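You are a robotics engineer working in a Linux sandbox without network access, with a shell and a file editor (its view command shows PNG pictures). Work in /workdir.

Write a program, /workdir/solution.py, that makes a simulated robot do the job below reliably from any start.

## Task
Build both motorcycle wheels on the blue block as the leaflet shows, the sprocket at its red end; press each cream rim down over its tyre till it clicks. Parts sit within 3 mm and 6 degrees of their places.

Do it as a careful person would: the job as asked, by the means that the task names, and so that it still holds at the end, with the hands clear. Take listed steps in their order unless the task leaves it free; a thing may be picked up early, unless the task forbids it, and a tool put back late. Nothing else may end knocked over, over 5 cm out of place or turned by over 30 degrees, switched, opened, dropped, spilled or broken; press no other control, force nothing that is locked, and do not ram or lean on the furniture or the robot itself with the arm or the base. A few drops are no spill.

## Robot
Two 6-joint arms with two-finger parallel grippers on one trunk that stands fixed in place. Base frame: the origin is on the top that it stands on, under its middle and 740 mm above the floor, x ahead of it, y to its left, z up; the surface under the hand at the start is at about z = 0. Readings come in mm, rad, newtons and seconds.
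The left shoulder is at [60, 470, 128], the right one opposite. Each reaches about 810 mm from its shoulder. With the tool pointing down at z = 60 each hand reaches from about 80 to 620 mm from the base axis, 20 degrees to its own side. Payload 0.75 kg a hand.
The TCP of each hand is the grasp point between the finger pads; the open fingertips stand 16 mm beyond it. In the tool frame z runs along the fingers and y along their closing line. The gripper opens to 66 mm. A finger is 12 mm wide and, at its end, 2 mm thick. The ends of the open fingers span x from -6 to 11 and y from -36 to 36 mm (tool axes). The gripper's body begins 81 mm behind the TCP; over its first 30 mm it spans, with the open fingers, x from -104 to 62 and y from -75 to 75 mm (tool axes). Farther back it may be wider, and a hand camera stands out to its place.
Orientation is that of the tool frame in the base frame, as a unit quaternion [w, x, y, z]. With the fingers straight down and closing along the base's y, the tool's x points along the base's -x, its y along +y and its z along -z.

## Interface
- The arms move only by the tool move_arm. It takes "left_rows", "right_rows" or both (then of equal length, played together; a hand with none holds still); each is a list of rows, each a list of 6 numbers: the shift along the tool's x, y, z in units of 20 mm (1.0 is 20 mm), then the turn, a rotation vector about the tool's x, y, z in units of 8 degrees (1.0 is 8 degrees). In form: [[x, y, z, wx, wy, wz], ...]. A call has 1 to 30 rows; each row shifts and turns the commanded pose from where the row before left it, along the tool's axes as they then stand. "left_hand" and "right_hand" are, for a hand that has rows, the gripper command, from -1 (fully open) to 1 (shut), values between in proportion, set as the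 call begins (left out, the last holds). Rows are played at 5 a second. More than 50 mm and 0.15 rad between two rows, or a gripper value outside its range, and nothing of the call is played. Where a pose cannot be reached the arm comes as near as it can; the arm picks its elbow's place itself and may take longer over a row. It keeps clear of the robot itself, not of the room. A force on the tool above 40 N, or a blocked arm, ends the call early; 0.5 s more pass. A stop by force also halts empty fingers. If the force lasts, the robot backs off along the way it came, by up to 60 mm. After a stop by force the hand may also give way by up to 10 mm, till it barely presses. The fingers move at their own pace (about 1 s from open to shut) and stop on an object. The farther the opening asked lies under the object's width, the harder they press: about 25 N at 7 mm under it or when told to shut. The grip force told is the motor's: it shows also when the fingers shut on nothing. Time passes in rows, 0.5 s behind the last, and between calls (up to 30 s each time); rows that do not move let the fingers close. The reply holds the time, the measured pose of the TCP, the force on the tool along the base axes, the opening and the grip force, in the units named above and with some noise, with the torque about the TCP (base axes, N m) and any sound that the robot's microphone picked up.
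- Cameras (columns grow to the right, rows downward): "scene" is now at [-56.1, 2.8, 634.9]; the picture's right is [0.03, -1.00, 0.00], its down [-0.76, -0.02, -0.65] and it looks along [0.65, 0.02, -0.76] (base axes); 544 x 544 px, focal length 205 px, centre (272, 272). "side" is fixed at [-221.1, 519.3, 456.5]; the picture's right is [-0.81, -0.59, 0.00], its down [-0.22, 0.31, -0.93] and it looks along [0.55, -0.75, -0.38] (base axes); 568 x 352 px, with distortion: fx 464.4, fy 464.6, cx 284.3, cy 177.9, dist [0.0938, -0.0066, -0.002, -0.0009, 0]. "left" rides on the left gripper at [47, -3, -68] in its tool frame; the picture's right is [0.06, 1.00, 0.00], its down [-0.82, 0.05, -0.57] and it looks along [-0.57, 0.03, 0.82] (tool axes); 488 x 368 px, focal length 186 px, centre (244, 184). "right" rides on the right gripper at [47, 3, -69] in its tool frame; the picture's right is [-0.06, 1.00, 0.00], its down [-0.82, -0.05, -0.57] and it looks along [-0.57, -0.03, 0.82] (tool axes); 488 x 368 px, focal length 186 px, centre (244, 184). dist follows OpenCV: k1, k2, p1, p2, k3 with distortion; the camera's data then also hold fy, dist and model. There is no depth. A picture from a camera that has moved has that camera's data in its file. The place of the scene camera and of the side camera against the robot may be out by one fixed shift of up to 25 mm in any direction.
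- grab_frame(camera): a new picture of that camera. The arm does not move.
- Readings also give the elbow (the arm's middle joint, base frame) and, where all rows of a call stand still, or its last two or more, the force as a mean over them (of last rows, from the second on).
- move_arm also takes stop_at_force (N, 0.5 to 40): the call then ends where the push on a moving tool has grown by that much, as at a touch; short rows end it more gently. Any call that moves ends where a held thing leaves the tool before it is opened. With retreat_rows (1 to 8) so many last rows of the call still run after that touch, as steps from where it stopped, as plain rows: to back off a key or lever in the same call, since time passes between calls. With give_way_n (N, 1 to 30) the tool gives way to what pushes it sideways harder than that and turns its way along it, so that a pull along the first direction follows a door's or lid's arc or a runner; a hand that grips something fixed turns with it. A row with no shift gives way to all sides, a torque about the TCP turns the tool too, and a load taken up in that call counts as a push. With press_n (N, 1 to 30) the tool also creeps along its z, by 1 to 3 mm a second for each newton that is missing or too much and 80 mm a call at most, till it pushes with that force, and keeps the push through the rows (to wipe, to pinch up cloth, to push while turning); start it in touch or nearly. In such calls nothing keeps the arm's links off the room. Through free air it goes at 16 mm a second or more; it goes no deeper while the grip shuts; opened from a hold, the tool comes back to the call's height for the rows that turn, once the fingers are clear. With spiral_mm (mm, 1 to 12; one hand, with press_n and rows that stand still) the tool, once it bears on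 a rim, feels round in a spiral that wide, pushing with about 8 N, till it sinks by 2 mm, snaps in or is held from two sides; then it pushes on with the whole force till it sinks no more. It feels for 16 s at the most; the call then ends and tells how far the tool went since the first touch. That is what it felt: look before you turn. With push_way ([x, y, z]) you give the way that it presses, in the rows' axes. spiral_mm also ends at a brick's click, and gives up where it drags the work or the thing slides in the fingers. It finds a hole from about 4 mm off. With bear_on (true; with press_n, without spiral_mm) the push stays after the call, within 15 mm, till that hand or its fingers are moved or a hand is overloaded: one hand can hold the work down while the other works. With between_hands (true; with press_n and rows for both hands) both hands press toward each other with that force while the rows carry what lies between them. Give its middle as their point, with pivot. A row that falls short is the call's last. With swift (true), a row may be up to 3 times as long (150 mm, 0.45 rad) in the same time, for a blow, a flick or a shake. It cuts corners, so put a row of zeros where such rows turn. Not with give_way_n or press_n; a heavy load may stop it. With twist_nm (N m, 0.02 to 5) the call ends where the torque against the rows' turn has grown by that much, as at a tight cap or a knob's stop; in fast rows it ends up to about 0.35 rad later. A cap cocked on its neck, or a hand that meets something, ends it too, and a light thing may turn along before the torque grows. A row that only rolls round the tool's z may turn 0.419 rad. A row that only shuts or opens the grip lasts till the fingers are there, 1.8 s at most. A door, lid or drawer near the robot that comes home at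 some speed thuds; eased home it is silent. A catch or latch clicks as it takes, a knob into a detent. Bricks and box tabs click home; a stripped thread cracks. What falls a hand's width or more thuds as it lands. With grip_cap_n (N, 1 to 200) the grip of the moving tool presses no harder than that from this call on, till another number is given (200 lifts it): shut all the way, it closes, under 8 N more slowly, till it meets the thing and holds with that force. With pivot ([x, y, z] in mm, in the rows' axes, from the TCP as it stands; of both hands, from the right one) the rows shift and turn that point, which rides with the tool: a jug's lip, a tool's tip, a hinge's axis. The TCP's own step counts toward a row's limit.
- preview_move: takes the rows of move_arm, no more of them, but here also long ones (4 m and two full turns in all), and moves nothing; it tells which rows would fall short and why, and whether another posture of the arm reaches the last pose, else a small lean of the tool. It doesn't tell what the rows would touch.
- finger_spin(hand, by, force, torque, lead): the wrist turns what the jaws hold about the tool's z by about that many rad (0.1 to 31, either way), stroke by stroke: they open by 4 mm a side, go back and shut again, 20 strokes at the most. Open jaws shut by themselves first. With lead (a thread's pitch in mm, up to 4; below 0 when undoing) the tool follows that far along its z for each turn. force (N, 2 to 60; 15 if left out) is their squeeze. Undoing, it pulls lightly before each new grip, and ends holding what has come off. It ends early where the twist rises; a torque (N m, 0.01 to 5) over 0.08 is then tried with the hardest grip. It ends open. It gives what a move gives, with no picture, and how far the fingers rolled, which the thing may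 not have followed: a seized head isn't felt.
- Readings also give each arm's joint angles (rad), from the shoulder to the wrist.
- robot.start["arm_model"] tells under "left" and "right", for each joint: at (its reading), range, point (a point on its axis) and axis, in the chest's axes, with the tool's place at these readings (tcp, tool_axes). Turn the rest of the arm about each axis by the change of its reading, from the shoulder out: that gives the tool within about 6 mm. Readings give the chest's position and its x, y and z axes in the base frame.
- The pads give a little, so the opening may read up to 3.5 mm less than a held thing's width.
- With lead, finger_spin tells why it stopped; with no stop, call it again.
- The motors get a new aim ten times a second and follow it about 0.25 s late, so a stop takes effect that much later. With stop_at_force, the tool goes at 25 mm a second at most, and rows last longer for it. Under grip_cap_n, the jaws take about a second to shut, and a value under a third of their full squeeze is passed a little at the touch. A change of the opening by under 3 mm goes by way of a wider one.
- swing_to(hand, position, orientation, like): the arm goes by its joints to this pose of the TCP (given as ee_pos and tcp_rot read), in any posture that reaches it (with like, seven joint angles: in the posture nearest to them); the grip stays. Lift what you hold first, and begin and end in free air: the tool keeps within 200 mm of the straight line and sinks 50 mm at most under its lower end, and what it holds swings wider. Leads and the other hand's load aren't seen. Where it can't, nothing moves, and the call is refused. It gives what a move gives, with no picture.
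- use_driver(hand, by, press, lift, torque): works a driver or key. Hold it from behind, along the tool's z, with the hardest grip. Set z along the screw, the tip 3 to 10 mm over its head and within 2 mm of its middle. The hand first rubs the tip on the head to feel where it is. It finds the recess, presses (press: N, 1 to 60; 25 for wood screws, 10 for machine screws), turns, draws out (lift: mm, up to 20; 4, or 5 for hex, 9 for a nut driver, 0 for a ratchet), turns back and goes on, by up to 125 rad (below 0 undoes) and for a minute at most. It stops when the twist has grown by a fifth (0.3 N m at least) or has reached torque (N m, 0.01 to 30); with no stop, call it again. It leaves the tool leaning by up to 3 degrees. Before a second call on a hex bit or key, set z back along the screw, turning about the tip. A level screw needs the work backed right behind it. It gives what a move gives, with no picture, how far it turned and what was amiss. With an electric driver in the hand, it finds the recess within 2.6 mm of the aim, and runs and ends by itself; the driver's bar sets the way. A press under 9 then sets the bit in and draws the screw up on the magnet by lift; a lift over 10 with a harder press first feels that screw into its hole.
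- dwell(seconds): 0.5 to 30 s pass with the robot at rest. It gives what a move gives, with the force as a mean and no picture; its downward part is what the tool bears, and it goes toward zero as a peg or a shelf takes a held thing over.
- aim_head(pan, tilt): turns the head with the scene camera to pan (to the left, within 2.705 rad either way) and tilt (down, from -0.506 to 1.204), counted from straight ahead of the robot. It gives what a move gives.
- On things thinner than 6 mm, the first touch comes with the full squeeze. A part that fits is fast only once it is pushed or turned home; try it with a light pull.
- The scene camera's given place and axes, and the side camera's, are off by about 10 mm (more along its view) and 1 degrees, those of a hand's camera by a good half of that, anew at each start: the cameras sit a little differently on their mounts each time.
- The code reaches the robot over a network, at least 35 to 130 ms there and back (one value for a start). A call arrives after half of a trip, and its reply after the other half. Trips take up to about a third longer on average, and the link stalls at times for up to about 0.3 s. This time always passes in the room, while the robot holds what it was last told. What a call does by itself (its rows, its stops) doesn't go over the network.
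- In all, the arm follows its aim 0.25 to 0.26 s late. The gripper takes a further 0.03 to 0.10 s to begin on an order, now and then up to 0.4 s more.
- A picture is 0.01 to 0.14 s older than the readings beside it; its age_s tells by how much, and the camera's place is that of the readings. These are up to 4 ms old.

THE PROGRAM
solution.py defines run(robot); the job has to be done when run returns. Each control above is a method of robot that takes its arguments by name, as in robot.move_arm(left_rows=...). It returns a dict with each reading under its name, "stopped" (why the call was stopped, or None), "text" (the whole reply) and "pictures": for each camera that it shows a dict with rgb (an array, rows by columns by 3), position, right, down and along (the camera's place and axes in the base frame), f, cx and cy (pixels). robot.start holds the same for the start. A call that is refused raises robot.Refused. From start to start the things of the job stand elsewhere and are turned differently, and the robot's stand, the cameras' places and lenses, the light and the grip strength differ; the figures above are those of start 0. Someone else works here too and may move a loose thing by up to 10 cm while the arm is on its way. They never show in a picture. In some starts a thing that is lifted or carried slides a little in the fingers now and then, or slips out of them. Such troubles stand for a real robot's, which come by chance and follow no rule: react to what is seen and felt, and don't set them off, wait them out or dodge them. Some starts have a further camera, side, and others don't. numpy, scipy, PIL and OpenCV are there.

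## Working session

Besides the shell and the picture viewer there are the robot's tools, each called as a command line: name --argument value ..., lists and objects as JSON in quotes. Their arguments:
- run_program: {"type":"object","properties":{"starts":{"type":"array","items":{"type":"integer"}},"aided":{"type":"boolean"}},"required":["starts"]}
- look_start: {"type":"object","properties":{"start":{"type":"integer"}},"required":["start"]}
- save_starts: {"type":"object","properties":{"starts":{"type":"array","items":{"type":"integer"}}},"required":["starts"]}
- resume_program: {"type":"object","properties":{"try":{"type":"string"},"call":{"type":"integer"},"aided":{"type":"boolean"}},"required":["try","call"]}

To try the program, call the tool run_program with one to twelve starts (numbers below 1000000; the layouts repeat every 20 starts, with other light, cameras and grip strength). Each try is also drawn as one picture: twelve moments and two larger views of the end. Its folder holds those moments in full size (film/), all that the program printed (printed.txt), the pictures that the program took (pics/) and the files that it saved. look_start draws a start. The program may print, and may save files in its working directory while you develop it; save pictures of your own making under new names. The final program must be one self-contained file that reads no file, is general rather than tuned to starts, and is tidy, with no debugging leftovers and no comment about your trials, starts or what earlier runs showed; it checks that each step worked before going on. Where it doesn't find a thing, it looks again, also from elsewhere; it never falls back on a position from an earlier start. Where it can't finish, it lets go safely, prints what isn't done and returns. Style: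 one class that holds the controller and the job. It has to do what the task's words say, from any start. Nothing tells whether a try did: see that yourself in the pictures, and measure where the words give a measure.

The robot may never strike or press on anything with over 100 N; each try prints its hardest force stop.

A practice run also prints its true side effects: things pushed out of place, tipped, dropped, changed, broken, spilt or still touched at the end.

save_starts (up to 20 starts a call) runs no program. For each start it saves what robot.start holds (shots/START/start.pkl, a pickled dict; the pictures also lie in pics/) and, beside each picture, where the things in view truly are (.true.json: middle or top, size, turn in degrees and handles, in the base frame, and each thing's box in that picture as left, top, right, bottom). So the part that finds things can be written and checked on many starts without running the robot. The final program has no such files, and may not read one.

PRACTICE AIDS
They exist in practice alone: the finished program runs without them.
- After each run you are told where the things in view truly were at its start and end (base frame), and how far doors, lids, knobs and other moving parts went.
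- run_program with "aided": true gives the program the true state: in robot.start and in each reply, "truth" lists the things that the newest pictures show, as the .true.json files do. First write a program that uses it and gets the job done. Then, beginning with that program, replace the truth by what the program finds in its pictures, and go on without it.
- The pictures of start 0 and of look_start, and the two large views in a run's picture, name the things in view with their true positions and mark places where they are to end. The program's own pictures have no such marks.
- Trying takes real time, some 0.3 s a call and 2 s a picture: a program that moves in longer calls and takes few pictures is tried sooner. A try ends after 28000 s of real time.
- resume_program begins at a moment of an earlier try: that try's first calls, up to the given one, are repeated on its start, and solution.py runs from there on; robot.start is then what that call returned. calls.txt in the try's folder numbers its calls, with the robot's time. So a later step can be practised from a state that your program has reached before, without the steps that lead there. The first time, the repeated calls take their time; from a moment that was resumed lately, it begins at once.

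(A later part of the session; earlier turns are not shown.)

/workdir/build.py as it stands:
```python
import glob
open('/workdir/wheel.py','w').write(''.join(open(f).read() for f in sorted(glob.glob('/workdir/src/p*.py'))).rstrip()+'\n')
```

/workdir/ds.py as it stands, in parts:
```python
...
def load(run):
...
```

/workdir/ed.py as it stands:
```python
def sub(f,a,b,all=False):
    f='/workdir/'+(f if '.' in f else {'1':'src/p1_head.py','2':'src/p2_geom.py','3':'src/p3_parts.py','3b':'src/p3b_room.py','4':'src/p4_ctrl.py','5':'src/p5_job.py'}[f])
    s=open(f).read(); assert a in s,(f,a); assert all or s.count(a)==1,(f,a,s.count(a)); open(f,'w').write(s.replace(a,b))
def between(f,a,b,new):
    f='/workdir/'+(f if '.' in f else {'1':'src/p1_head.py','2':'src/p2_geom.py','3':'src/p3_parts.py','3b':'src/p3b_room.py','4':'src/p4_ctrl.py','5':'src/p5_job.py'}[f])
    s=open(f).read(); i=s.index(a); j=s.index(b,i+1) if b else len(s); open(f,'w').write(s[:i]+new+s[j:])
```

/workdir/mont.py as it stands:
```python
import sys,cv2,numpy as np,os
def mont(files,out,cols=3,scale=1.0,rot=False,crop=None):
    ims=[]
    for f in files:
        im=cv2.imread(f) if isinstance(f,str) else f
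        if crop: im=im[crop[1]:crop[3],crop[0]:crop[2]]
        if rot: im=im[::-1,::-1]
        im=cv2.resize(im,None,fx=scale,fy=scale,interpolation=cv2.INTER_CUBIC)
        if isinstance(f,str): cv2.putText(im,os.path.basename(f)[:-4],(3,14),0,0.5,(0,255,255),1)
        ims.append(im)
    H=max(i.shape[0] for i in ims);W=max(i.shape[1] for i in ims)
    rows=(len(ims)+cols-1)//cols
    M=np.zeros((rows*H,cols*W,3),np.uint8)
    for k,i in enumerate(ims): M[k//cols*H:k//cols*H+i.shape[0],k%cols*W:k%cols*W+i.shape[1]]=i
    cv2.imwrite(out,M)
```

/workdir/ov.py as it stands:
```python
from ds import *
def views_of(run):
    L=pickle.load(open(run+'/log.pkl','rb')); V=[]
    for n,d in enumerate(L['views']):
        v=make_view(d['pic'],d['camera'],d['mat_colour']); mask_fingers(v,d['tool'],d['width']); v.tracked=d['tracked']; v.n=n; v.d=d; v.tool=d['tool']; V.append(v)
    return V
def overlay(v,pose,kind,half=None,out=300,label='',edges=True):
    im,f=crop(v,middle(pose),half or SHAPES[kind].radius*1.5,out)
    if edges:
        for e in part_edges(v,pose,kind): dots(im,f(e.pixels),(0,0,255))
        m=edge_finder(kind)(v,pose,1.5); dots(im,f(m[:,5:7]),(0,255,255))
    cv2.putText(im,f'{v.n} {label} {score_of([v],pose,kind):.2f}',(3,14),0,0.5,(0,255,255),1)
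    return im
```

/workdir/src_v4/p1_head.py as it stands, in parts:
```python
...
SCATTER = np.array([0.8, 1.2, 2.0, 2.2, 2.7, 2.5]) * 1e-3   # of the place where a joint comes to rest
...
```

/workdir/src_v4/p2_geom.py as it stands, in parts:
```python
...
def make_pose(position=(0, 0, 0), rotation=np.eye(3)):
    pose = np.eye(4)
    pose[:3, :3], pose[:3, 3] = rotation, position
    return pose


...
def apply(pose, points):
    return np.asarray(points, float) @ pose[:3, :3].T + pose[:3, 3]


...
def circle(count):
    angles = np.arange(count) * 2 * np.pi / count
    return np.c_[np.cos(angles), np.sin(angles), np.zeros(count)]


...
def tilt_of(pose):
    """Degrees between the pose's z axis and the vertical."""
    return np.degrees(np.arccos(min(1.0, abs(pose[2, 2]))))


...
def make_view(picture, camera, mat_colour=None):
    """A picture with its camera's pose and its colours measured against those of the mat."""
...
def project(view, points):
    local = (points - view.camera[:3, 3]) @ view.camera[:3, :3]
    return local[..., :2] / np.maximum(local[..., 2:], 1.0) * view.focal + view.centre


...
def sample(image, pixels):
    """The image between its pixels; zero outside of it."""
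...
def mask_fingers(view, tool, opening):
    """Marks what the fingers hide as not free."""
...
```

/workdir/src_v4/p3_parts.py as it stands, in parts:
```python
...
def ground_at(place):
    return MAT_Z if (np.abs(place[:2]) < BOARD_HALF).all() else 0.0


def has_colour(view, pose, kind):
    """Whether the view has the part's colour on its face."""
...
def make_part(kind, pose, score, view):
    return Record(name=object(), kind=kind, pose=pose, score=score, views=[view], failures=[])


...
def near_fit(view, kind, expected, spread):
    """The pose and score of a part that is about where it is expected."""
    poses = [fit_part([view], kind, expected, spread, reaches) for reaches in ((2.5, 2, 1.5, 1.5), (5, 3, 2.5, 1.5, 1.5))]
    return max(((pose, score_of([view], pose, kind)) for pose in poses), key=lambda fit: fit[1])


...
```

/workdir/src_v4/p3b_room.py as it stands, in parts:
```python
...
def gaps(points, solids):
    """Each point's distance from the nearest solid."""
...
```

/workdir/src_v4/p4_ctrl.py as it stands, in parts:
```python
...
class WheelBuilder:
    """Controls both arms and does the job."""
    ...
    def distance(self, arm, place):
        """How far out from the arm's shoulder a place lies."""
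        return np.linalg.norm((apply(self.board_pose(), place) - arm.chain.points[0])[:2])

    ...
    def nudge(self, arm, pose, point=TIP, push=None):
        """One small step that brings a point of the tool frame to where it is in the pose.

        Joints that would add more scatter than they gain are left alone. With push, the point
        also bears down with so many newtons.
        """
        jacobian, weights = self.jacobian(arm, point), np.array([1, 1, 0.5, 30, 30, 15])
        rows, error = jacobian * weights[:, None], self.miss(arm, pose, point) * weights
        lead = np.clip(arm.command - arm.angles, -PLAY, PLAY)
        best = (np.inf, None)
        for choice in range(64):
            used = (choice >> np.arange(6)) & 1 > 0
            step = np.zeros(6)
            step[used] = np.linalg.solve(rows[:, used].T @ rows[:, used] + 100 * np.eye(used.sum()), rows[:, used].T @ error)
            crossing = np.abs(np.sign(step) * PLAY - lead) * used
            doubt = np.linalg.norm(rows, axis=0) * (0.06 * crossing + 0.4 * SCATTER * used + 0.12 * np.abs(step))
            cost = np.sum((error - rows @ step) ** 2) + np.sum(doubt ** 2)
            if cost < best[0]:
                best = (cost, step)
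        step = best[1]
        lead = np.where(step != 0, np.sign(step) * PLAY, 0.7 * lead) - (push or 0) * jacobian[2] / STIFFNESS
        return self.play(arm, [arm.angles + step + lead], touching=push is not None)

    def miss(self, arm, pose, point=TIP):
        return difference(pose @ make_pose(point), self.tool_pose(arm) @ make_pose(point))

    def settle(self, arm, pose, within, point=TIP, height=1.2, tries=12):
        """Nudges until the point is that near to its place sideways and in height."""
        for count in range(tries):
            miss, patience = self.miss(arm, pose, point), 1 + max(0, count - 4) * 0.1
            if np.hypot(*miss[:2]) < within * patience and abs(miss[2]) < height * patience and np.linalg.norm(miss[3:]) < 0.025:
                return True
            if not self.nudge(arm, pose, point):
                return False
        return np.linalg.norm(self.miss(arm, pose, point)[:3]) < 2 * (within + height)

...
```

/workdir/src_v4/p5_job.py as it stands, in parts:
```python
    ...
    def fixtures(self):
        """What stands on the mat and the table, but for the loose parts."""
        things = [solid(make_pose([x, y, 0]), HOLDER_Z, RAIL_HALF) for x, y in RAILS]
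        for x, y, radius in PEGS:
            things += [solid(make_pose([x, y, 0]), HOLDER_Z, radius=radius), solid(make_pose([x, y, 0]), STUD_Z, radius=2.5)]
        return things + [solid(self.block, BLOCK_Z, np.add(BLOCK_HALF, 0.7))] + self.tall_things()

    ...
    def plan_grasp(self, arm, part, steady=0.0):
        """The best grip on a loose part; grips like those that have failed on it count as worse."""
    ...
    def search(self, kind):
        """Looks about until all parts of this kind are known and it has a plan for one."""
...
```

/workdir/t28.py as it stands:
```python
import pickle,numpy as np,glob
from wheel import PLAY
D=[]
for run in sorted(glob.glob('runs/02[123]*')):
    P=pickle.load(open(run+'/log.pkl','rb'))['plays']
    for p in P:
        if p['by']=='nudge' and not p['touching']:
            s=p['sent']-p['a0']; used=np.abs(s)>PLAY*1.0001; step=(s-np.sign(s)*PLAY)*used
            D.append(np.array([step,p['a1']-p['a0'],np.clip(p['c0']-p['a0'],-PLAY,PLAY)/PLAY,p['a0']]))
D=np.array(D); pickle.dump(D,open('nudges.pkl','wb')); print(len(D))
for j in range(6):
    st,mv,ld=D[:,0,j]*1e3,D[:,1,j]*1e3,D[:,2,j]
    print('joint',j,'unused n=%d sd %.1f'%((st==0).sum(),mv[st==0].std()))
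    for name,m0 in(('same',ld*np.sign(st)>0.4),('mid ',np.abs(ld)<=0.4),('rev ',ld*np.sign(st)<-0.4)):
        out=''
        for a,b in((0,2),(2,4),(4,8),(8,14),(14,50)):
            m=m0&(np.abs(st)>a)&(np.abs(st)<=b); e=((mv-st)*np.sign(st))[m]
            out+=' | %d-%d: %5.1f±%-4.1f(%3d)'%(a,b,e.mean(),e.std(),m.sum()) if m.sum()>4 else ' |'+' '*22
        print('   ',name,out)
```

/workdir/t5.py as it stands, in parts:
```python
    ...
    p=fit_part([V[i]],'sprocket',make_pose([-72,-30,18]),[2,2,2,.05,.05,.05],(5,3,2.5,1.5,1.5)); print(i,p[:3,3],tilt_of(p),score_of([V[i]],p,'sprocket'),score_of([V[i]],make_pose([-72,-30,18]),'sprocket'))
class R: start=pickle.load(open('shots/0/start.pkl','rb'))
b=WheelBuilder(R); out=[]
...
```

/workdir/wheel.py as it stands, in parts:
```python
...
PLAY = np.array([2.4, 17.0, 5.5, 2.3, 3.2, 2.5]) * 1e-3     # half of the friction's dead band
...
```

```bash
cd /workdir && sed -i "s#runs/02\[123\]\*#runs/024*#" t28.py && python3 t28.py && python3 - <<'EOF'
import pickle,numpy as np,glob
for pre,PLAY in(('023',np.array([2.8, 20.0, 6.5, 2.3, 3.2, 2.5])*1e-3),('024',np.array([2.4, 17.0, 5.5, 2.3, 3.2, 2.5])*1e-3)):
    n=z=0
    for run in glob.glob('/workdir/runs/%s*'%pre):
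        for p in pickle.load(open(run+'/log.pkl','rb'))['plays']:
            if p['by']=='nudge' and not p['touching']:
                n+=1; z+=not (np.abs(p['sent']-p['a0'])>PLAY*1.0001)[:5].any()
    print(pre,n,z/n)
EOF
grep -hE "settle n=(9|1[0-9])" runs/024*/trace.txt | cut -c20-100 | head -30
```

```text
1460
joint 0 unused n=954 sd 0.7
    same  | 0-2:  -0.1±1.2 (251) | 2-4:  -0.6±2.0 ( 55) | 4-8:  -1.5±1.5 (  7) |                       |                      
    mid   | 0-2:  -0.0±1.2 ( 96) | 2-4:  -0.2±2.0 ( 34) | 4-8:   0.5±1.4 (  5) |                       |                      
    rev   | 0-2:   0.7±1.7 ( 34) | 2-4:  -0.3±1.7 ( 16) |                       |                       |                      
joint 1 unused n=698 sd 0.6
    same  | 0-2:   0.8±2.1 ( 80) | 2-4:  -0.4±2.5 (123) | 4-8:  -0.3±2.9 (126) | 8-14:  -0.5±2.6 (123) | 14-50:  -0.1±3.4 ( 84)
    mid   | 0-2:   1.3±1.4 (  6) | 2-4:  -0.3±4.2 ( 16) | 4-8:  -1.4±2.5 ( 20) | 8-14:  -0.3±2.9 ( 67) | 14-50:   0.4±3.4 ( 20)
    rev   |                       | 2-4:  -0.0±3.3 ( 25) | 4-8:   0.7±5.6 ( 51) | 8-14:  -1.4±4.6 ( 17) |                      
joint 2 unused n=1251 sd 1.7
    same  | 0-2:   1.1±3.4 ( 29) | 2-4:   0.2±3.6 ( 65) | 4-8:  -2.1±4.5 ( 32) |                       |                      
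    mid   | 0-2:   1.9±6.4 ( 11) | 2-4:   2.0±3.9 ( 32) | 4-8:   1.0±4.4 ( 18) |                       |                      
    rev   |                       | 2-4:   2.2±5.2 (  8) | 4-8:   0.6±5.0 (  8) |                       |                      
joint 3 unused n=989 sd 1.5
    same  | 0-2:  -0.4±2.0 (104) | 2-4:  -0.9±2.4 (142) | 4-8:  -0.5±3.5 ( 33) | 8-14:  -1.7±4.5 (  7) | 14-50:  -1.9±5.6 (  6)
    mid   | 0-2:   0.5±2.7 ( 40) | 2-4:   0.4±2.7 ( 52) | 4-8:   0.3±3.1 ( 37) |                       |                      
    rev   | 0-2:   1.3±2.2 ( 10) | 2-4:  -0.4±2.3 ( 23) | 4-8:   0.4±2.7 ( 10) |                       |                      
joint 4 unused n=605 sd 2.9
    same  | 0-2:  -0.1±2.5 ( 76) | 2-4:  -0.2±3.3 (167) | 4-8:  -0.1±4.1 (139) | 8-14:  -0.1±3.4 ( 57) | 14-50:   1.5±3.8 ( 12)
    mid   | 0-2:  -1.6±2.7 ( 26) | 2-4:   0.5±3.7 ( 74) | 4-8:   0.1±4.5 (100) | 8-14:  -0.1±4.7 ( 25) |                      
    rev   | 0-2:  -0.2±2.7 ( 15) | 2-4:   0.1±3.4 ( 85) | 4-8:   1.6±4.4 ( 57) | 8-14:   0.9±4.0 ( 17) |                      
joint 5 unused n=526 sd 2.1
    same  | 0-2:   0.0±2.5 (253) | 2-4:  -0.8±3.1 (235) | 4-8:  -0.0±4.7 ( 55) | 8-14:  -2.6±3.5 (  7) | 14-50:   1.0±6.7 ( 11)
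    mid   | 0-2:   0.4±2.8 (104) | 2-4:   1.3±3.8 ( 81) | 4-8:   0.6±4.2 ( 40) |                       |                      
    rev   | 0-2:   0.2±3.0 ( 74) | 2-4:   0.4±2.9 ( 57) | 4-8:   0.8±3.7 ( 10) |                       |                      
023 1388 0.024495677233429394
024 1460 0.0589041095890411
 settle n=10 True miss [-0.13  0.22 -0.6 ] z 21.41
 settle n=11 True miss [-0.01 -0.68  0.5 ] z 58.5
 settle n=9 True miss [0.26 0.6  1.07] z 25.44
 settle n=12 True miss [-0.05  0.18  0.01] z 15.32
 settle n=12 True miss [-0.96  0.03 -0.15] z 5.11
 settle n=11 True miss [ 0.52  0.73 -0.39] z 32.34
 settle n=9 True miss [ 0.29 -0.64 -0.9 ] z 18.37
 settle n=10 True miss [-0.1  -0.2   0.65] z 2.2
 settle n=12 True miss [-0.47  0.4  -0.26] z 51.06
 settle n=12 True miss [-0.32  0.78  0.77] z 58.23
 settle n=12 True miss [ 0.14  0.17 -0.03] z 15.0
 settle n=12 True miss [-0.3   0.04 -0.82] z 21.57
 settle n=12 True miss [-0.41 -0.53  0.02] z 22.13
 settle n=12 True miss [ 0.08 -0.13 -0.16] z 59.16
 settle n=12 True miss [ 0.11 -0.1  -0.78] z 4.93
 settle n=10 True miss [-0.44 -0.71 -0.31] z 7.87
 settle n=12 True miss [0.31 0.18 0.02] z 50.78
 settle n=11 True miss [-0.24 -0.26 -1.2 ] z 60.7
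 settle n=12 True miss [-0.26 -0.27 -0.34] z 59.34
 settle n=9 True miss [ 0.74 -0.27  0.49] z 31.49
 settle n=12 True miss [-0.35  0.56  0.59] z 14.42
 settle n=9 True miss [-0.05 -0.4  -0.23] z 59.23
 settle n=12 True miss [-0.14 -0.12 -0.1 ] z 17.43
 settle n=9 True miss [ 0.09 -0.49  0.22] z 50.58
 settle n=12 True miss [ 0.13 -0.03 -0.36] z 16.45
 settle n=12 True miss [-1.11  0.34  0.54] z 14.43
 settle n=12 True miss [-0.42 -0.25  0.07] z 2.68
 settle n=12 True miss [-0.5  -0.64 -0.53] z 51.83
 settle n=12 True miss [ 0.24 -1.   -0.59] z 3.32
 settle n=12 True miss [ 0.26 -0.86  1.59] z 13.25
```

```bash
cd /workdir && cat > e6.py <<'EOF'
from ed import *
sub('4','(0.06 * crossing + 0.4 * SCATTER * used + 0.12 * np.abs(step))','(0.07 * crossing + 0.45 * SCATTER * used + 0.06 * np.abs(step))')
sub('4','''            if np.hypot(*miss[:2]) < within * patience and abs(miss[2]) < height * patience and np.linalg.norm(miss[3:]) < 0.025:
                return True''','''            if max(np.hypot(*miss[:2]) / within, abs(miss[2]) / height, np.linalg.norm(miss[3:]) / 0.03) < patience:
                return True''')
EOF
python3 e6.py && python3 build.py; cat plot.py | head -30; python3 - <<'EOF'
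import json,glob,numpy as np
f=sorted(glob.glob('/workdir/shots/0/pics/*.true.json')+glob.glob('/workdir/shots/0/*.true.json')); print(f)
print(json.dumps(json.load(open(f[0])))[:900])
EOF
```

```text
import cv2,numpy as np
def plot(series,w=280,h=200,title='',xl=None,yl=None,line=True):
    im=np.full((h,w,3),255,np.uint8); cols=[(200,0,0),(0,0,220),(0,150,0),(150,0,150),(0,140,200)]
    ax=np.concatenate([s[0] for s in series]);ay=np.concatenate([s[1] for s in series])
    xl=xl or (ax.min(),ax.max());yl=yl or (ay.min(),ay.max())
    f=lambda x,y:(int(10+(x-xl[0])/(xl[1]-xl[0]+1e-9)*(w-20)),int(h-15-(y-yl[0])/(yl[1]-yl[0]+1e-9)*(h-35)))
    cv2.line(im,f(xl[0],0),f(xl[1],0),(200,200,200));cv2.line(im,f(0,yl[0]),f(0,yl[1]),(200,200,200))
    for s,c in zip(series,cols):
        P=[f(x,y) for x,y in zip(*s[:2])]
        for i,p in enumerate(P):
            cv2.circle(im,p,2,c,-1)
            if i and (s[2] if len(s)>2 else line): cv2.line(im,P[i-1],p,c,1)
    cv2.putText(im,f'{title} x[{xl[0]:.3g},{xl[1]:.3g}] y[{yl[0]:.3g},{yl[1]:.3g}]',(2,12),0,0.38,(0,0,0))
    return im
['/workdir/shots/0/pics/000_left.true.json', '/workdir/shots/0/pics/000_right.true.json', '/workdir/shots/0/pics/000_scene.true.json', '/workdir/shots/0/pics/000_side.true.json']
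{"time_s": 0.0, "things": [{"name": "brake drum", "centre": [253.0, -12.0, 23.0], "size": [23.0, 22.0, 9.0], "yaw": -90.0, "tilt": 0, "foot_top_z": [18.0, 27.0], "box": [88, 6, 113, 32]}, {"name": "chain sprocket", "centre": [253.0, -80.0, 23.0], "size": [29.0, 29.0, 9.0], "yaw": -90.0, "tilt": 0, "foot_top_z": [18.0, 27.0], "box": [26, 0, 60, 30]}, {"name": "grey wheel core", "centre": [338.0, 199.0, 5.0], "size": [47.0, 47.0, 13.0], "yaw": 2.0, "tilt": 0, "foot_top_z": [-1.0, 12.0], "box": [244, 89, 272, 119]}, {"name": "treaded tyre", "centre": [348.0, -277.0, 15.0], "size": [62.0, 62.0, 12.0], "yaw": 43.0, "tilt": 21, "foot_top_z": [-6.0, 36.0]}, {"name": "grey wheel core", "centre": [372.0, 94.0, 20.0], "size": [47.0, 47.0, 13.0], "yaw": -32.0, "tilt": 9, "foot_top_z": [8.0, 32.0], "box": [180, 107, 209, 136]}, {"name": "treaded tyre", "centre": [206.0, -258.0, 16.0], "size": [62.0,
```

```bash
cd /workdir && cat > t29.py <<'EOF'
import json,glob,numpy as np,cv2,pickle
K={'grey wheel core':0,'treaded tyre':1,'cream wheel rim':2}; col=[(160,160,160),(0,0,0),(0,170,255)]
im=np.full((900,1100,3),255,np.uint8); f=lambda x,y:(int(550-y*1.3),int(400-x*1.3))
cv2.rectangle(im,f(130,220),f(-130,-220),(0,160,0),1); cv2.rectangle(im,f(65,87),f(-5,-87),(200,0,0),1)
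out=[]
for s in range(20):
    T={}
    for g in glob.glob(f'shots/{s}/pics/*.true.json'):
        for t in json.load(open(g))['things']: T[(t['name'],*t['centre'])]=t
    b=[t for t in T.values() if t['name']=='brake drum'][0]; B=np.array(b['centre'][:2])+[72,-38]
    P=[(K[t['name']],*(np.array(t['centre'][:2])-B),t['tilt']) for t in T.values() if t['name'] in K]; out.append((B,P))
    for k,x,y,tl in P: cv2.circle(im,f(x,y),6,col[k],-1); cv2.putText(im,str(s),np.add(f(x,y),7).tolist(),0,0.35,(0,0,200))
    d=min(np.hypot(a[1]-b[1],a[2]-b[2]) for a in P for b in P if a is not b)
    print(s,B,len(P),'min dist %.0f'%d,'tilts',[p[3] for p in P],'radii',[int(np.hypot(*p[1:3])) for p in P])
pickle.dump(out,open('layouts.pkl','wb')); cv2.imwrite('v/a.png',im)
EOF
python3 t29.py
```

```text
0 [325. -50.] 6 min dist 78 tilts [0, 21, 9, 22, 0, 0] radii [249, 228, 151, 239, 144, 123]
1 [325.   0.] 6 min dist 89 tilts [0, 0, 0, 8, 19, 0] radii [270, 181, 196, 209, 236, 219]
2 [225. -50.] 6 min dist 113 tilts [0, 8, 17, 12, 0, 0] radii [136, 204, 262, 209, 246, 224]
3 [275.   0.] 6 min dist 114 tilts [0, 11, 0, 0, 0, 0] radii [166, 261, 261, 198, 166, 107]
4 [275. -50.] 6 min dist 92 tilts [0, 8, 0, 0, 0, 22] radii [174, 138, 135, 258, 246, 184]
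5 [225. -50.] 6 min dist 89 tilts [16, 0, 0, 0, 0, 17] radii [243, 231, 154, 265, 209, 222]
6 [275.  50.] 6 min dist 72 tilts [0, 0, 0, 0, 0, 5] radii [256, 258, 206, 176, 203, 144]
7 [225. -50.] 6 min dist 98 tilts [0, 0, 0, 0, 0, 0] radii [239, 276, 144, 205, 229, 211]
8 [325. -50.] 6 min dist 75 tilts [0, 8, 0, 11, 0, 0] radii [139, 151, 216, 248, 224, 144]
9 [325. -50.] 6 min dist 97 tilts [9, 17, 0, 11, 27, 0] radii [166, 237, 265, 189, 193, 128]
10 [325.  50.] 6 min dist 105 tilts [0, 8, 0, 12, 0, 0] radii [152, 224, 215, 246, 261, 207]
11 [325. -50.] 6 min dist 84 tilts [0, 10, 14, 23, 0, 0] radii [189, 180, 255, 237, 208, 249]
12 [325. -50.] 6 min dist 94 tilts [0, 0, 0, 0, 0, 28] radii [244, 195, 228, 196, 135, 245]
13 [225. -50.] 6 min dist 99 tilts [15, 0, 0, 0, 0, 11] radii [142, 228, 262, 273, 143, 144]
14 [225. -50.] 6 min dist 88 tilts [0, 9, 0, 20, 1, 0] radii [209, 159, 256, 241, 148, 266]
15 [275.  50.] 6 min dist 87 tilts [0, 0, 0, 10, 10, 0] radii [170, 272, 191, 165, 234, 204]
16 [225. -50.] 6 min dist 76 tilts [0, 9, 0, 11, 10, 21] radii [230, 149, 166, 249, 241, 233]
17 [325. -50.] 6 min dist 68 tilts [0, 0, 0, 17, 0, 0] radii [227, 274, 201, 254, 178, 133]
18 [225. -50.] 6 min dist 99 tilts [0, 0, 0, 0, 10, 0] radii [225, 194, 211, 112, 241, 268]
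19 [325. -50.] 6 min dist 97 tilts [10, 0, 18, 0, 0, 0] radii [174, 200, 241, 224, 137, 139]
```

View /workdir/v/a.png

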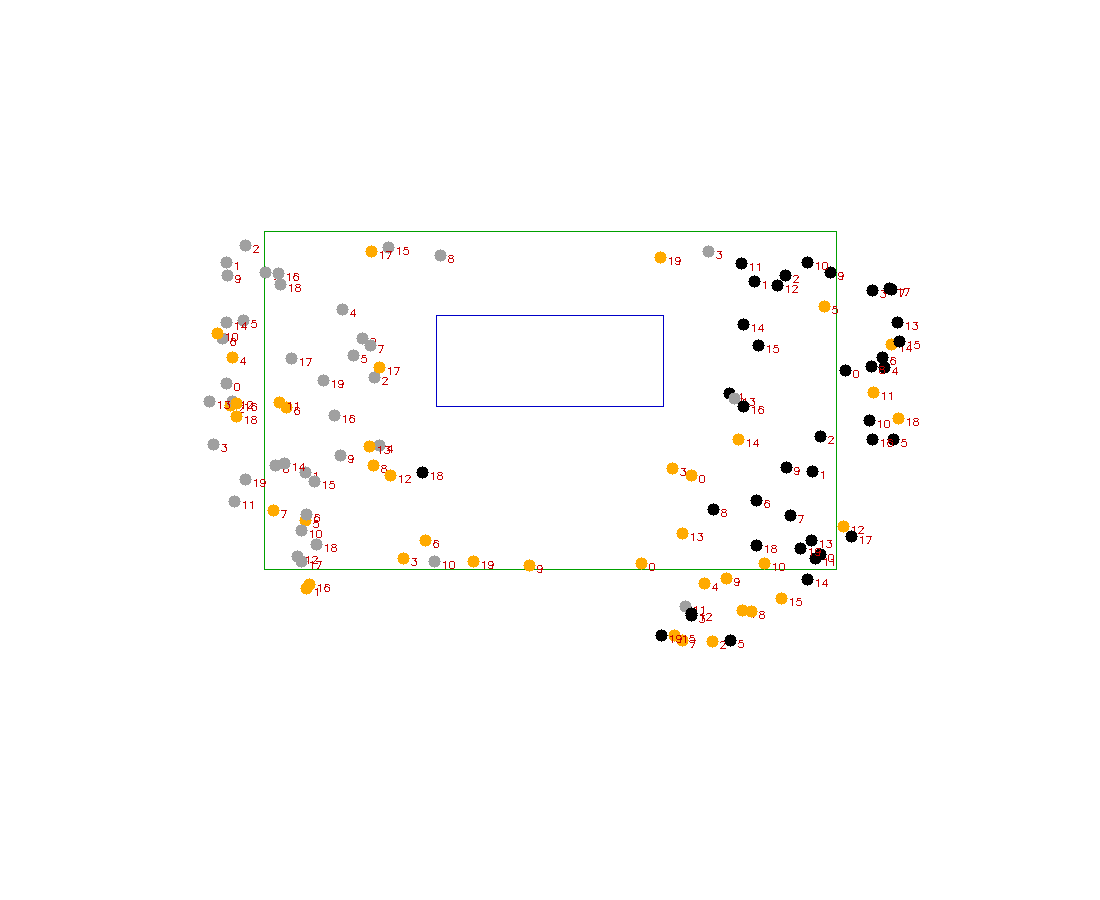

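```bash
cd /workdir && cat > t30.py <<'EOF'
from ov import *
import sys
st=pickle.load(open('shots/0/start.pkl','rb')); b=WheelBuilder(Record(start=st))
lay=pickle.load(open('layouts.pkl','rb')); ims=[]
xs,ys=np.arange(-270,171,22.),np.arange(-374,375,22.)
kind=sys.argv[1]
for B in((225,-50),(225,50),(325,-50),(325,50),(275,0),(325,0)):
    b.state[:3]=[*B,0]; im=np.full((420,640,3),255,np.uint8); f=lambda x,y:(int(320-y*.8),int(170-x*.8))
    for x in xs:
        for y in ys:
            p=np.array([x,y,0.]); p[2]=ground_at(p); part=make_part(kind,make_pose(p),1,None)
            if gaps(p+UP*2,b.fixtures()[-5:])<SHAPES[kind].radius*0.8: continue
            p[2]=max([p[2]]+[18 for g in [gaps(p+UP*2,b.fixtures()[:-5])] if g<SHAPES[kind].radius]); part.pose=make_pose(p)
            arms=sorted(b.arms.values(),key=lambda a:b.distance(a,p)); ok=None
            for a in arms:
                if b.distance(a,p)<700: ok=b.plan_grasp(a,part)
                if ok: break
            c=(0,0,255) if not ok else (180,255,180) if tilt_of(ok.pose)<5 else (255,200,100)
            cv2.rectangle(im,f(x+10,y+10),f(x-10,y-10),c,-1)
    cv2.rectangle(im,f(130,220),f(-130,-220),(0,160,0),1); cv2.rectangle(im,f(65,87),f(-5,-87),(200,0,0),1)
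    for B2,P in lay:
        for k,x,y,t in P: cv2.circle(im,f(x,y),3 if tuple(B2)==B else 1,(0,0,0),-1)
    cv2.putText(im,str(B),(3,14),0,0.5,(0,0,0)); ims.append(im)
cv2.imwrite(f'v/{kind}.png',np.vstack([np.hstack(ims[i:i+2]) for i in(0,2,4)]))
EOF
(time timeout 550 python3 t30.py tyre) 2>&1 | tail -4; ls -la v/tyre.png
```

```text
real	9m10.006s
user	9m4.357s
sys	0m0.114sls: cannot access 'v/tyre.png': No such file or directory
```

```bash
cd /workdir && sed -i 's/np.arange(-270,171,22.),np.arange(-374,375,22.)/np.arange(-270,171,30.),np.arange(-360,361,30.)/; s/f(x+10,y+10),f(x-10,y-10)/f(x+14,y+14),f(x-14,y-14)/; s/((225,-50),(225,50),(325,-50),(325,50),(275,0),(325,0))/((225,-50),(275,0),(325,-50),(325,50))/; s/for i in(0,2,4)/for i in(0,2)/; s/b.distance(a,p)<700/b.distance(a,p)<660/' t30.py && (OMP_NUM_THREADS=1 python3 t30.py tyre > t30a.log 2>&1 &) ; (time OMP_NUM_THREADS=1 timeout 570 python3 t30.py rim) 2>&1 | tail -4; ls -la v/tyre.png v/rim.png
```

```text
real	1m51.902s
user	1m49.239s
sys	0m0.062s
-rw-r--r-- 1 agent agent 50321 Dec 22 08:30 v/rim.pngls: cannot access 'v/tyre.png': No such file or directory
```

```bash
cd /workdir && sleep 120; cat t30a.log; ls v/tyre.png && python3 -c "
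import cv2,numpy as np
cv2.imwrite('v/a.png',np.vstack([cv2.imread('v/rim.png'),cv2.imread('v/tyre.png')]))"
```

```text
ls: cannot access 'v/tyre.png': No such file or directory
```

View /workdir/v/rim.png

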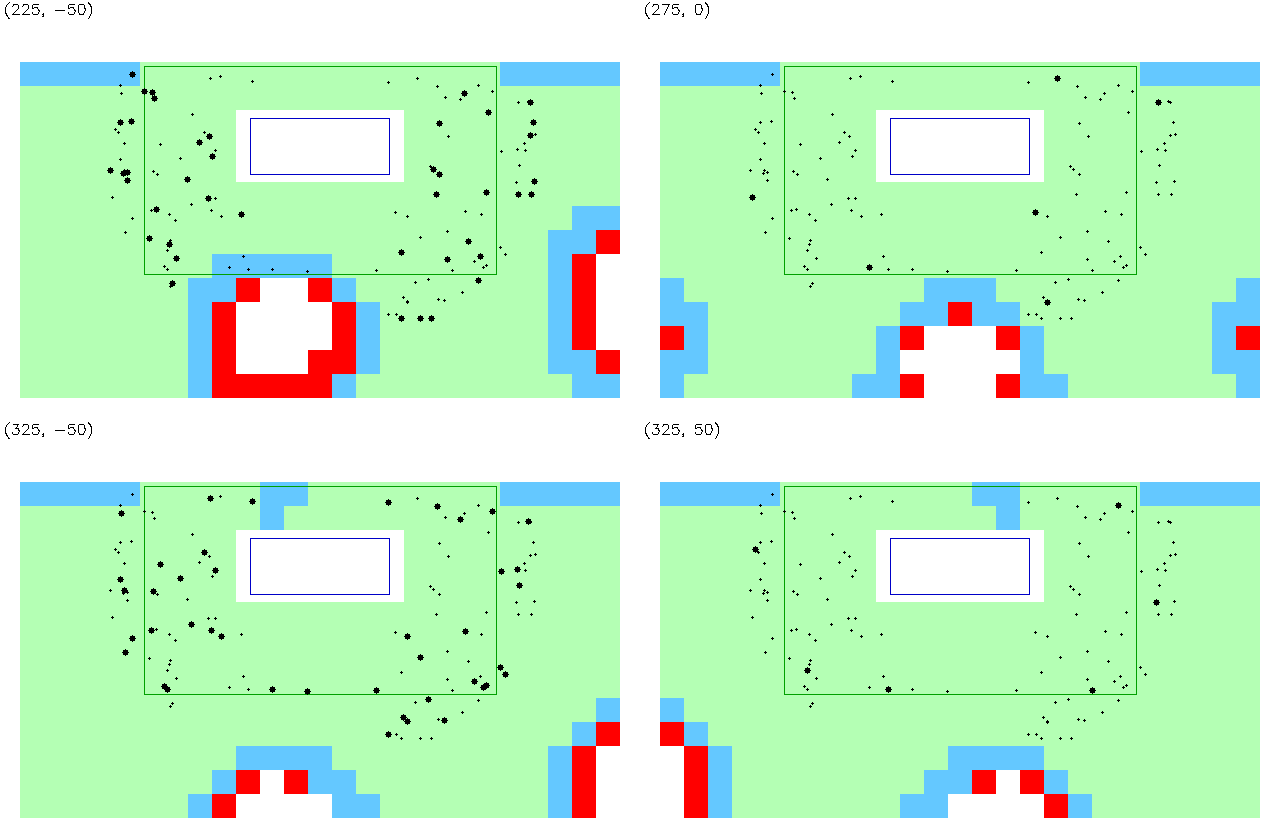

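```bash
cd /workdir && python3 - <<'EOF'
import json,glob,numpy as np,pickle
lay=pickle.load(open('layouts.pkl','rb'))
for s in range(20):
    T={}
    for g in glob.glob(f'shots/{s}/pics/*.true.json'):
        for t in json.load(open(g))['things']: T[t['name']]=t
    t=T.get('wheel leaflet')
    if t: print(s,np.array(t['centre'][:2])-lay[s][0],t['size'],t['yaw'],t['tilt'],t['foot_top_z'])
print(list(T))
EOF
cp runs/024_start21/film.png v/b.png; ls runs/024_start21 runs/024_start21/film; ls v/tyre.png
```

```text
0 [267. -25.] [420.0, 193.0, 265.0] -88.0 0 [0.0, 265.0]
1 [271. -22.] [420.0, 193.0, 265.0] -92.0 0 [0.0, 265.0]
2 [283.  27.] [420.0, 193.0, 265.0] -89.0 0 [0.0, 265.0]
3 [280.  45.] [420.0, 193.0, 265.0] -88.0 0 [0.0, 265.0]
4 [259. -73.] [420.0, 193.0, 265.0] -89.0 0 [0.0, 265.0]
5 [259.  30.] [420.0, 193.0, 265.0] -90.0 0 [0.0, 265.0]
6 [281.  72.] [420.0, 193.0, 265.0] -87.0 0 [0.0, 265.0]
7 [261. -69.] [420.0, 193.0, 265.0] -93.0 0 [0.0, 265.0]
8 [264.  32.] [420.0, 193.0, 265.0] -93.0 0 [0.0, 265.0]
9 [265.   9.] [420.0, 193.0, 265.0] -96.0 0 [0.0, 265.0]
11 [276.  17.] [420.0, 193.0, 265.0] -88.0 0 [0.0, 265.0]
12 [272. -28.] [420.0, 193.0, 265.0] -95.0 0 [0.0, 265.0]
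13 [281.  72.] [420.0, 193.0, 265.0] -89.0 0 [0.0, 265.0]
14 [264. -55.] [420.0, 193.0, 265.0] -84.0 0 [0.0, 265.0]
15 [270. -37.] [420.0, 193.0, 265.0] -93.0 0 [0.0, 265.0]
16 [280.  55.] [420.0, 193.0, 265.0] -89.0 0 [0.0, 265.0]
17 [272. -46.] [420.0, 193.0, 265.0] -89.0 0 [0.0, 265.0]
18 [263. -65.] [420.0, 193.0, 265.0] -86.0 0 [0.0, 265.0]
19 [278.   2.] [420.0, 193.0, 265.0] -89.0 0 [0.0, 265.0]
['brake drum', 'chain sprocket', 'grey wheel core', 'treaded tyre', 'cream wheel rim', 'wheel block', 'wheel project board', 'wheel leaflet']
runs/024_start21:
calls.pkl
calls.txt
film
film.png
log.pkl
pics
printed.txt
solution.py
trace.txt

runs/024_start21/film:
00_0s.png
01_31s.png
02_62s.png
03_98s.png
04_123s.png
05_174s.png
06_222s.png
07_308s.png
08_382s.png
09_532s.png
10_621s.png
11_711s.pngls: cannot access 'v/tyre.png': No such file or directory
```

View /workdir/runs/024_start21/film.png

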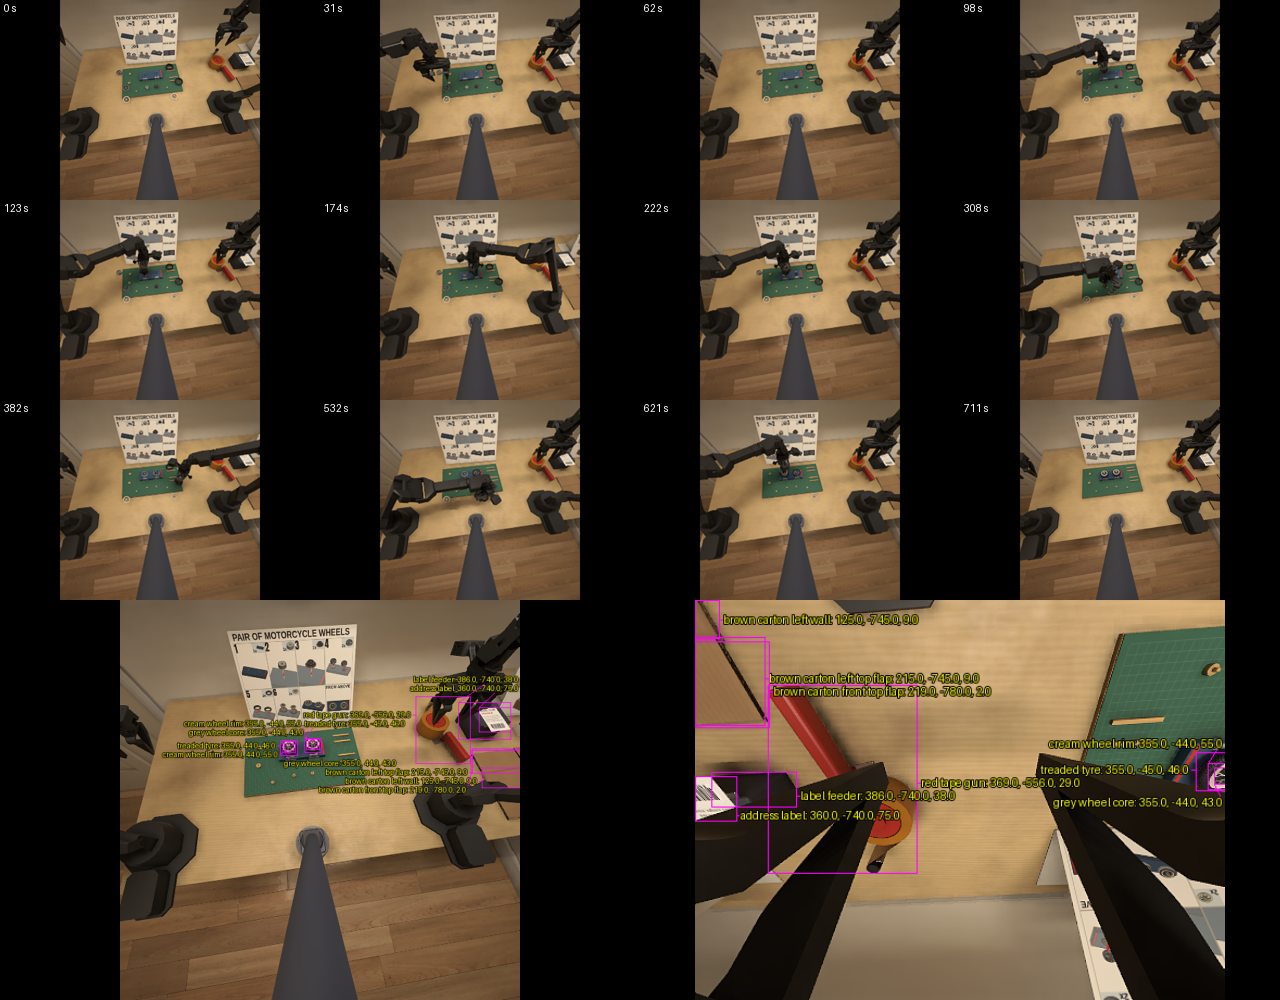

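```bash
cd /workdir && pkill -f t30.py; python3 - <<'EOF'
import glob,re,pickle,numpy as np
lay=pickle.load(open('layouts.pkl','rb')); K=['core','tyre','rim']
for d in sorted(glob.glob('runs/0[12][0-9]_*')):
    try: s=open(d+'/trace.txt').read()
    except: continue
    n=int(d.split('start')[1]); P=lay[n%20][1]; used=set(); dirty=set()
    for l in s.split('\n'):
        m=re.search(r'pick (left|right) (core|tyre|rim)\[ *([-\d.]+) +([-\d.]+)',l)
        if m:
            k=K.index(m[2]); p=np.array([float(m[3]),float(m[4])]); last=m[2]
            c=sorted((np.hypot(*(p-q[1:3])),i) for i,q in enumerate(P) if q[0]==k)
            if c[0][0]>12 and m[2] not in dirty: print(d[5:],l[:7],m[2],np.array(P[c[0][1]][1:3]),'->',p.round(),round(c[0][0]),'board',lay[n%20][0]); dirty.add(m[2])
        if 'DROP' in l or 'left the tool' in l or 'put_down' in l:
            try: dirty.add(last)
            except NameError: pass
EOF
```

```text
020_start11  266.1  core [-78. 243.] -> [-26. 318.] 91 board [325. -50.]
020_start6  196.7  core [-88. 187.] -> [-90. 158.] 29 board [275.  50.]
021_start11  499.5  rim [   6. -249.] -> [  89. -260.] 84 board [325. -50.]
021_start13  234.2  core [ -1. 262.] -> [ 83. 306.] 95 board [225. -50.]
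023_start2  242.0  core [ 17. 135.] -> [-186. -125.] 330 board [225. -50.]
024_start29  390.0  tyre [  98. -216.] -> [  53. -287.] 84 board [325. -50.]
```

```bash
cd /workdir && cat > t31.py <<'EOF'
from ov import *
import re
R={k:[] for k in SHAPES}
for run in sorted(glob.glob('runs/02[1234]*')):
    L=pickle.load(open(run+'/log.pkl','rb'))['views']; s=open(run+'/trace.txt').read(); kind=None
    for l in s.split('\n'):
        m=re.search(r'pick (left|right) (\w+)\[',l)
        if m: kind=m[2]
        m=re.search(r'v(\d+) +sight_part True \[ *([-\d.]+) +([-\d.]+) +([-\d.]+) *\] tilt ([\d.]+)',l); 
        if m and float(m[5])<3:
            n=int(m[1])-1
            if L[n-1]['tag']!='approach': continue
            for i in(n-1,n):
                d=L[i]; v=make_view(d['pic'],d['camera'],d['mat_colour']); mask_fingers(v,d['tool'],d['width']); pose=make_pose([float(m[j]) for j in(2,3,4)]); sh=SHAPES[kind]
                px=project(v,apply(pose,circle(24)*sh.face[0]+UP*sh.face[1])); px=px[sample(v.free,px)>0.9]
                if len(px)>10:
                    li,bl=np.median(sample(v.light,px)),np.median(sample(v.blue,px)); R[kind].append((int(run.split('start')[1]),li,bl-0.06*li,np.median(sample(v.cyan,px)),sample(v.masks['part'],px).mean(),near_fit(v,kind,pose,NEAR)[1],has_colour(v,pose,kind)))
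np.set_printoptions(suppress=True,precision=3,linewidth=200)
for k,A in R.items():
    A=np.array(A); print(k,len(A),'limits',SHAPES[k].light,SHAPES[k].blue,'colour ok',A[:,6].mean()); print(np.percentile(A[:,1:6],[0,2,50,98,100],axis=0)); print(A[A[:,6]==0])
EOF
python3 t31.py
```

```text
drum 82 limits (-0.5, 2) (0.05, 0.3) colour ok 0.9878048780487805
[[-0.28   0.089 -0.491  0.882  0.737]
 [-0.251  0.098 -0.485  0.965  0.783]
 [ 0.324  0.138 -0.437  1.     0.912]
 [ 1.063  0.174 -0.399  1.     0.982]
 [ 1.143  0.175 -0.353  1.     0.982]]
[[ 2.    -0.25   0.102 -0.485  0.882  0.825  0.   ]]
sprocket 76 limits (-1.4, 0.25) (0.05, 0.25) colour ok 1.0
[[-1.25   0.127 -0.544  0.983  0.651]
 [-1.154  0.13  -0.537  1.     0.704]
 [-0.739  0.15  -0.504  1.     0.889]
 [-0.051  0.176 -0.458  1.     0.963]
 [ 0.013  0.181 -0.454  1.     0.964]]
[]
core 150 limits (-0.6, 0.8) (0.125, 0.3) colour ok 1.0
[[-0.509  0.187 -0.451  0.984  0.86 ]
 [-0.318  0.191 -0.436  0.996  0.919]
 [ 0.102  0.206 -0.408  1.     0.988]
 [ 0.456  0.23  -0.391  1.     1.   ]
 [ 0.514  0.237 -0.388  1.     1.   ]]
[]
tyre 74 limits (-3, -0.1) (0.05, 0.35) colour ok 1.0
[[-1.636  0.175 -0.496  0.835  0.51 ]
 [-1.544  0.203 -0.485  0.934  0.638]
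 [-0.958  0.23  -0.447  1.     0.913]
 [-0.481  0.257 -0.426  1.     1.   ]
 [-0.414  0.264 -0.424  1.     1.   ]]
[]
rim 130 limits (-0.2, 2) (0, 0.135) colour ok 1.0
[[-0.135  0.05  -0.478  0.862  0.585]
 [-0.113  0.054 -0.473  0.891  0.595]
 [ 0.392  0.073 -0.45   0.999  0.994]
 [ 0.699  0.09  -0.437  1.     1.   ]
 [ 1.078  0.098 -0.434  1.     1.   ]]
[]
```

save_starts --starts '[40,41,42,43,44,45,46,47,48,49,50,51,52,53,54,55,56,57,58,59]'

```text
shots/40: start.pkl, pics/000_scene.true.json, pics/000_right.true.json, pics/000_left.true.json, pics/000_side.true.json
shots/41: start.pkl, pics/000_scene.true.json, pics/000_right.true.json, pics/000_left.true.json, pics/000_side.true.json
shots/42: start.pkl, pics/000_scene.true.json, pics/000_right.true.json, pics/000_left.true.json, pics/000_side.true.json
shots/43: start.pkl, pics/000_scene.true.json, pics/000_right.true.json, pics/000_left.true.json, pics/000_side.true.json
shots/44: start.pkl, pics/000_scene.true.json, pics/000_right.true.json, pics/000_left.true.json, pics/000_side.true.json
shots/45: start.pkl, pics/000_scene.true.json, pics/000_right.true.json, pics/000_left.true.json, pics/000_side.true.json
shots/46: start.pkl, pics/000_scene.true.json, pics/000_right.true.json, pics/000_left.true.json, pics/000_side.true.json
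shots/47: start.pkl, pics/000_scene.true.json, pics/000_right.true.json, pics/000_left.true.json, pics/000_side.true.json
shots/48: start.pkl, pics/000_scene.true.json, pics/000_right.true.json, pics/000_left.true.json, pics/000_side.true.json
shots/49: start.pkl, pics/000_scene.true.json, pics/000_right.true.json, pics/000_left.true.json, pics/000_side.true.json
shots/50: start.pkl, pics/000_scene.true.json, pics/000_right.true.json, pics/000_left.true.json, pics/000_side.true.json
shots/51: start.pkl, pics/000_scene.true.json, pics/000_right.true.json, pics/000_left.true.json, pics/000_side.true.json
shots/52: start.pkl, pics/000_scene.true.json, pics/000_right.true.json, pics/000_left.true.json, pics/000_side.true.json
shots/53: start.pkl, pics/000_scene.true.json, pics/000_right.true.json, pics/000_left.true.json, pics/000_side.true.json
shots/54: start.pkl, pics/000_scene.true.json, pics/000_right.true.json, pics/000_left.true.json, pics/000_side.true.json
shots/55: start.pkl, pics/000_scene.true.json, pics/000_right.true.json, pics/000_left.true.json, pics/000_side.true.json
shots/56: start.pkl, pics/000_scene.true.json, pics/000_right.true.json, pics/000_left.true.json, pics/000_side.true.json
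shots/57: start.pkl, pics/000_scene.true.json, pics/000_right.true.json, pics/000_left.true.json, pics/000_side.true.json
shots/58: start.pkl, pics/000_scene.true.json, pics/000_right.true.json, pics/000_left.true.json, pics/000_side.true.json
shots/59: start.pkl, pics/000_scene.true.json, pics/000_right.true.json, pics/000_left.true.json, pics/000_side.true.json
```

```bash
cd /workdir && cat ds.py | head -50; cat a7.py | head -40
```

```text
import sys; sys.path.insert(0,'/workdir')
import pickle,glob,numpy as np,cv2
import wheel
from wheel import *
from mont import mont
from plot import plot
np.set_printoptions(suppress=True,linewidth=200,precision=2)
KIND={'brake drum':'drum','chain sprocket':'sprocket','grey wheel core':'core','treaded tyre':'tyre','cream wheel rim':'rim'}
def load(run):
    L=pickle.load(open(run+'/log.pkl','rb')); T=L['truth']
    c=[t['centre'] for t in T if t['name']=='wheel block'][0]; O=np.array([c[0]-30,c[1],0])
    V=[]
    for n,d in enumerate(L['views']):
        v=make_view(d['pic'],d['camera'],d['mat_colour']); mask_fingers(v,d['tool'],d['width'])
        v.tool=d['tool'];v.tag=d['tag'];v.tracked=d['tracked'];v.hand=d['hand'];v.n=n;v.d=d
        v.truth=[Record(kind=KIND[t['name']],c=np.array(t['centre'])-O,tilt=t['tilt']) for t in (d['truth'] or []) if t['name'] in KIND]
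        V.append(v)
    return V,[Record(kind=KIND[t['name']],c=np.array(t['centre'])-O,tilt=t['tilt']) for t in T if t['name'] in KIND],O
def crop(v,p,half=40,out=200,img=None):
    c=project(v,np.array(p,float)); s=v.focal/((p-v.camera[:3,3])@v.camera[:3,2])*half*2/out
    M=np.array([[s,0,c[0]-0.5-s*(out/2-0.5)],[0,s,c[1]-0.5-s*(out/2-0.5)]])
    im=cv2.warpAffine(np.ascontiguousarray(v.rgb[...,::-1]) if img is None else img,M,(out,out),flags=cv2.INTER_CUBIC|cv2.WARP_INVERSE_MAP).clip(0,255).astype(np.uint8)
    return im,(lambda px:(np.asarray(px)-c)/s+out/2-0.5)
def dots(im,P,col):
    for p in P: cv2.circle(im,(int(p[0]*16),int(p[1]*16)),12,col,-1,cv2.LINE_AA,4)
RUNS=sorted(glob.glob('/workdir/runs/010_start*'))+['/workdir/runs/009_start0']
from ds import *
import time
bad=[];E={'survey':[],'hover':[]};t0=time.time();nv=0
for r in RUNS:
    V,T,O=load(r); got=set()
    for v in V:
        if v.tag!='survey' and v.tag[3]==20: continue
        F=find_parts(v); nv+=1
        for f in F:
            m=middle(f.pose); t=min(v.truth+T,key=lambda t:np.linalg.norm(t.c-m)); d=np.linalg.norm((t.c-m)[:2])
            if d>10 or t.kind!=f.kind:
                im,g=crop(v,m,50,170)
                for e in part_edges(v,f.pose,f.kind): dots(im,g(e.pixels),(0,0,255))
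                cv2.putText(im,f'{r[-1]}/{v.n} {f.kind} {f.score:.2f} {t.kind} {d:.0f}',(2,12),0,0.38,(0,255,255)); bad.append(im)
            else:
                E['survey' if v.tag=='survey' else 'hover'].append([d,m[2]-t.c[2],tilt_of(f.pose)-t.tilt,f.score])
                if v.tag=='survey': got.add(tuple(t.c))
        if v.tag!='survey' and any(np.linalg.norm(t.c-v.tag[1])<2 for t in v.truth) and not any(np.linalg.norm(middle(f.pose)-v.tag[1])<6 and f.kind==v.tag[0] for f in F): print(r[-6:],'hover miss',v.n,v.tag)
    print(r[-6:],'missed in survey',[(t.kind,t.c,t.tilt) for t in T if tuple(t.c) not in got])
for k in E: print(k,len(E[k]),np.percentile(E[k],[0,5,50,95,100],axis=0).T)
print(len(bad),(time.time()-t0)/nv)
if bad: mont(bad[:54],'v/a.png',cols=9)
```

save_starts --starts '[60,61,62,63,64,65,66,67,68,69,70,71,72,73,74,75,76,77,78,79]'

```text
shots/60: start.pkl, pics/000_scene.true.json, pics/000_right.true.json, pics/000_left.true.json, pics/000_side.true.json
shots/61: start.pkl, pics/000_scene.true.json, pics/000_right.true.json, pics/000_left.true.json, pics/000_side.true.json
shots/62: start.pkl, pics/000_scene.true.json, pics/000_right.true.json, pics/000_left.true.json, pics/000_side.true.json
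shots/63: start.pkl, pics/000_scene.true.json, pics/000_right.true.json, pics/000_left.true.json, pics/000_side.true.json
shots/64: start.pkl, pics/000_scene.true.json, pics/000_right.true.json, pics/000_left.true.json, pics/000_side.true.json
shots/65: start.pkl, pics/000_scene.true.json, pics/000_right.true.json, pics/000_left.true.json, pics/000_side.true.json
shots/66: start.pkl, pics/000_scene.true.json, pics/000_right.true.json, pics/000_left.true.json, pics/000_side.true.json
shots/67: start.pkl, pics/000_scene.true.json, pics/000_right.true.json, pics/000_left.true.json, pics/000_side.true.json
shots/68: start.pkl, pics/000_scene.true.json, pics/000_right.true.json, pics/000_left.true.json, pics/000_side.true.json
shots/69: start.pkl, pics/000_scene.true.json, pics/000_right.true.json, pics/000_left.true.json, pics/000_side.true.json
shots/70: start.pkl, pics/000_scene.true.json, pics/000_right.true.json, pics/000_left.true.json, pics/000_side.true.json
shots/71: start.pkl, pics/000_scene.true.json, pics/000_right.true.json, pics/000_left.true.json, pics/000_side.true.json
shots/72: start.pkl, pics/000_scene.true.json, pics/000_right.true.json, pics/000_left.true.json, pics/000_side.true.json
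shots/73: start.pkl, pics/000_scene.true.json, pics/000_right.true.json, pics/000_left.true.json, pics/000_side.true.json
shots/74: start.pkl, pics/000_scene.true.json, pics/000_right.true.json, pics/000_left.true.json, pics/000_side.true.json
shots/75: start.pkl, pics/000_scene.true.json, pics/000_right.true.json, pics/000_left.true.json, pics/000_side.true.json
shots/76: start.pkl, pics/000_scene.true.json, pics/000_right.true.json, pics/000_left.true.json, pics/000_side.true.json
shots/77: start.pkl, pics/000_scene.true.json, pics/000_right.true.json, pics/000_left.true.json, pics/000_side.true.json
shots/78: start.pkl, pics/000_scene.true.json, pics/000_right.true.json, pics/000_left.true.json, pics/000_side.true.json
shots/79: start.pkl, pics/000_scene.true.json, pics/000_right.true.json, pics/000_left.true.json, pics/000_side.true.json
```

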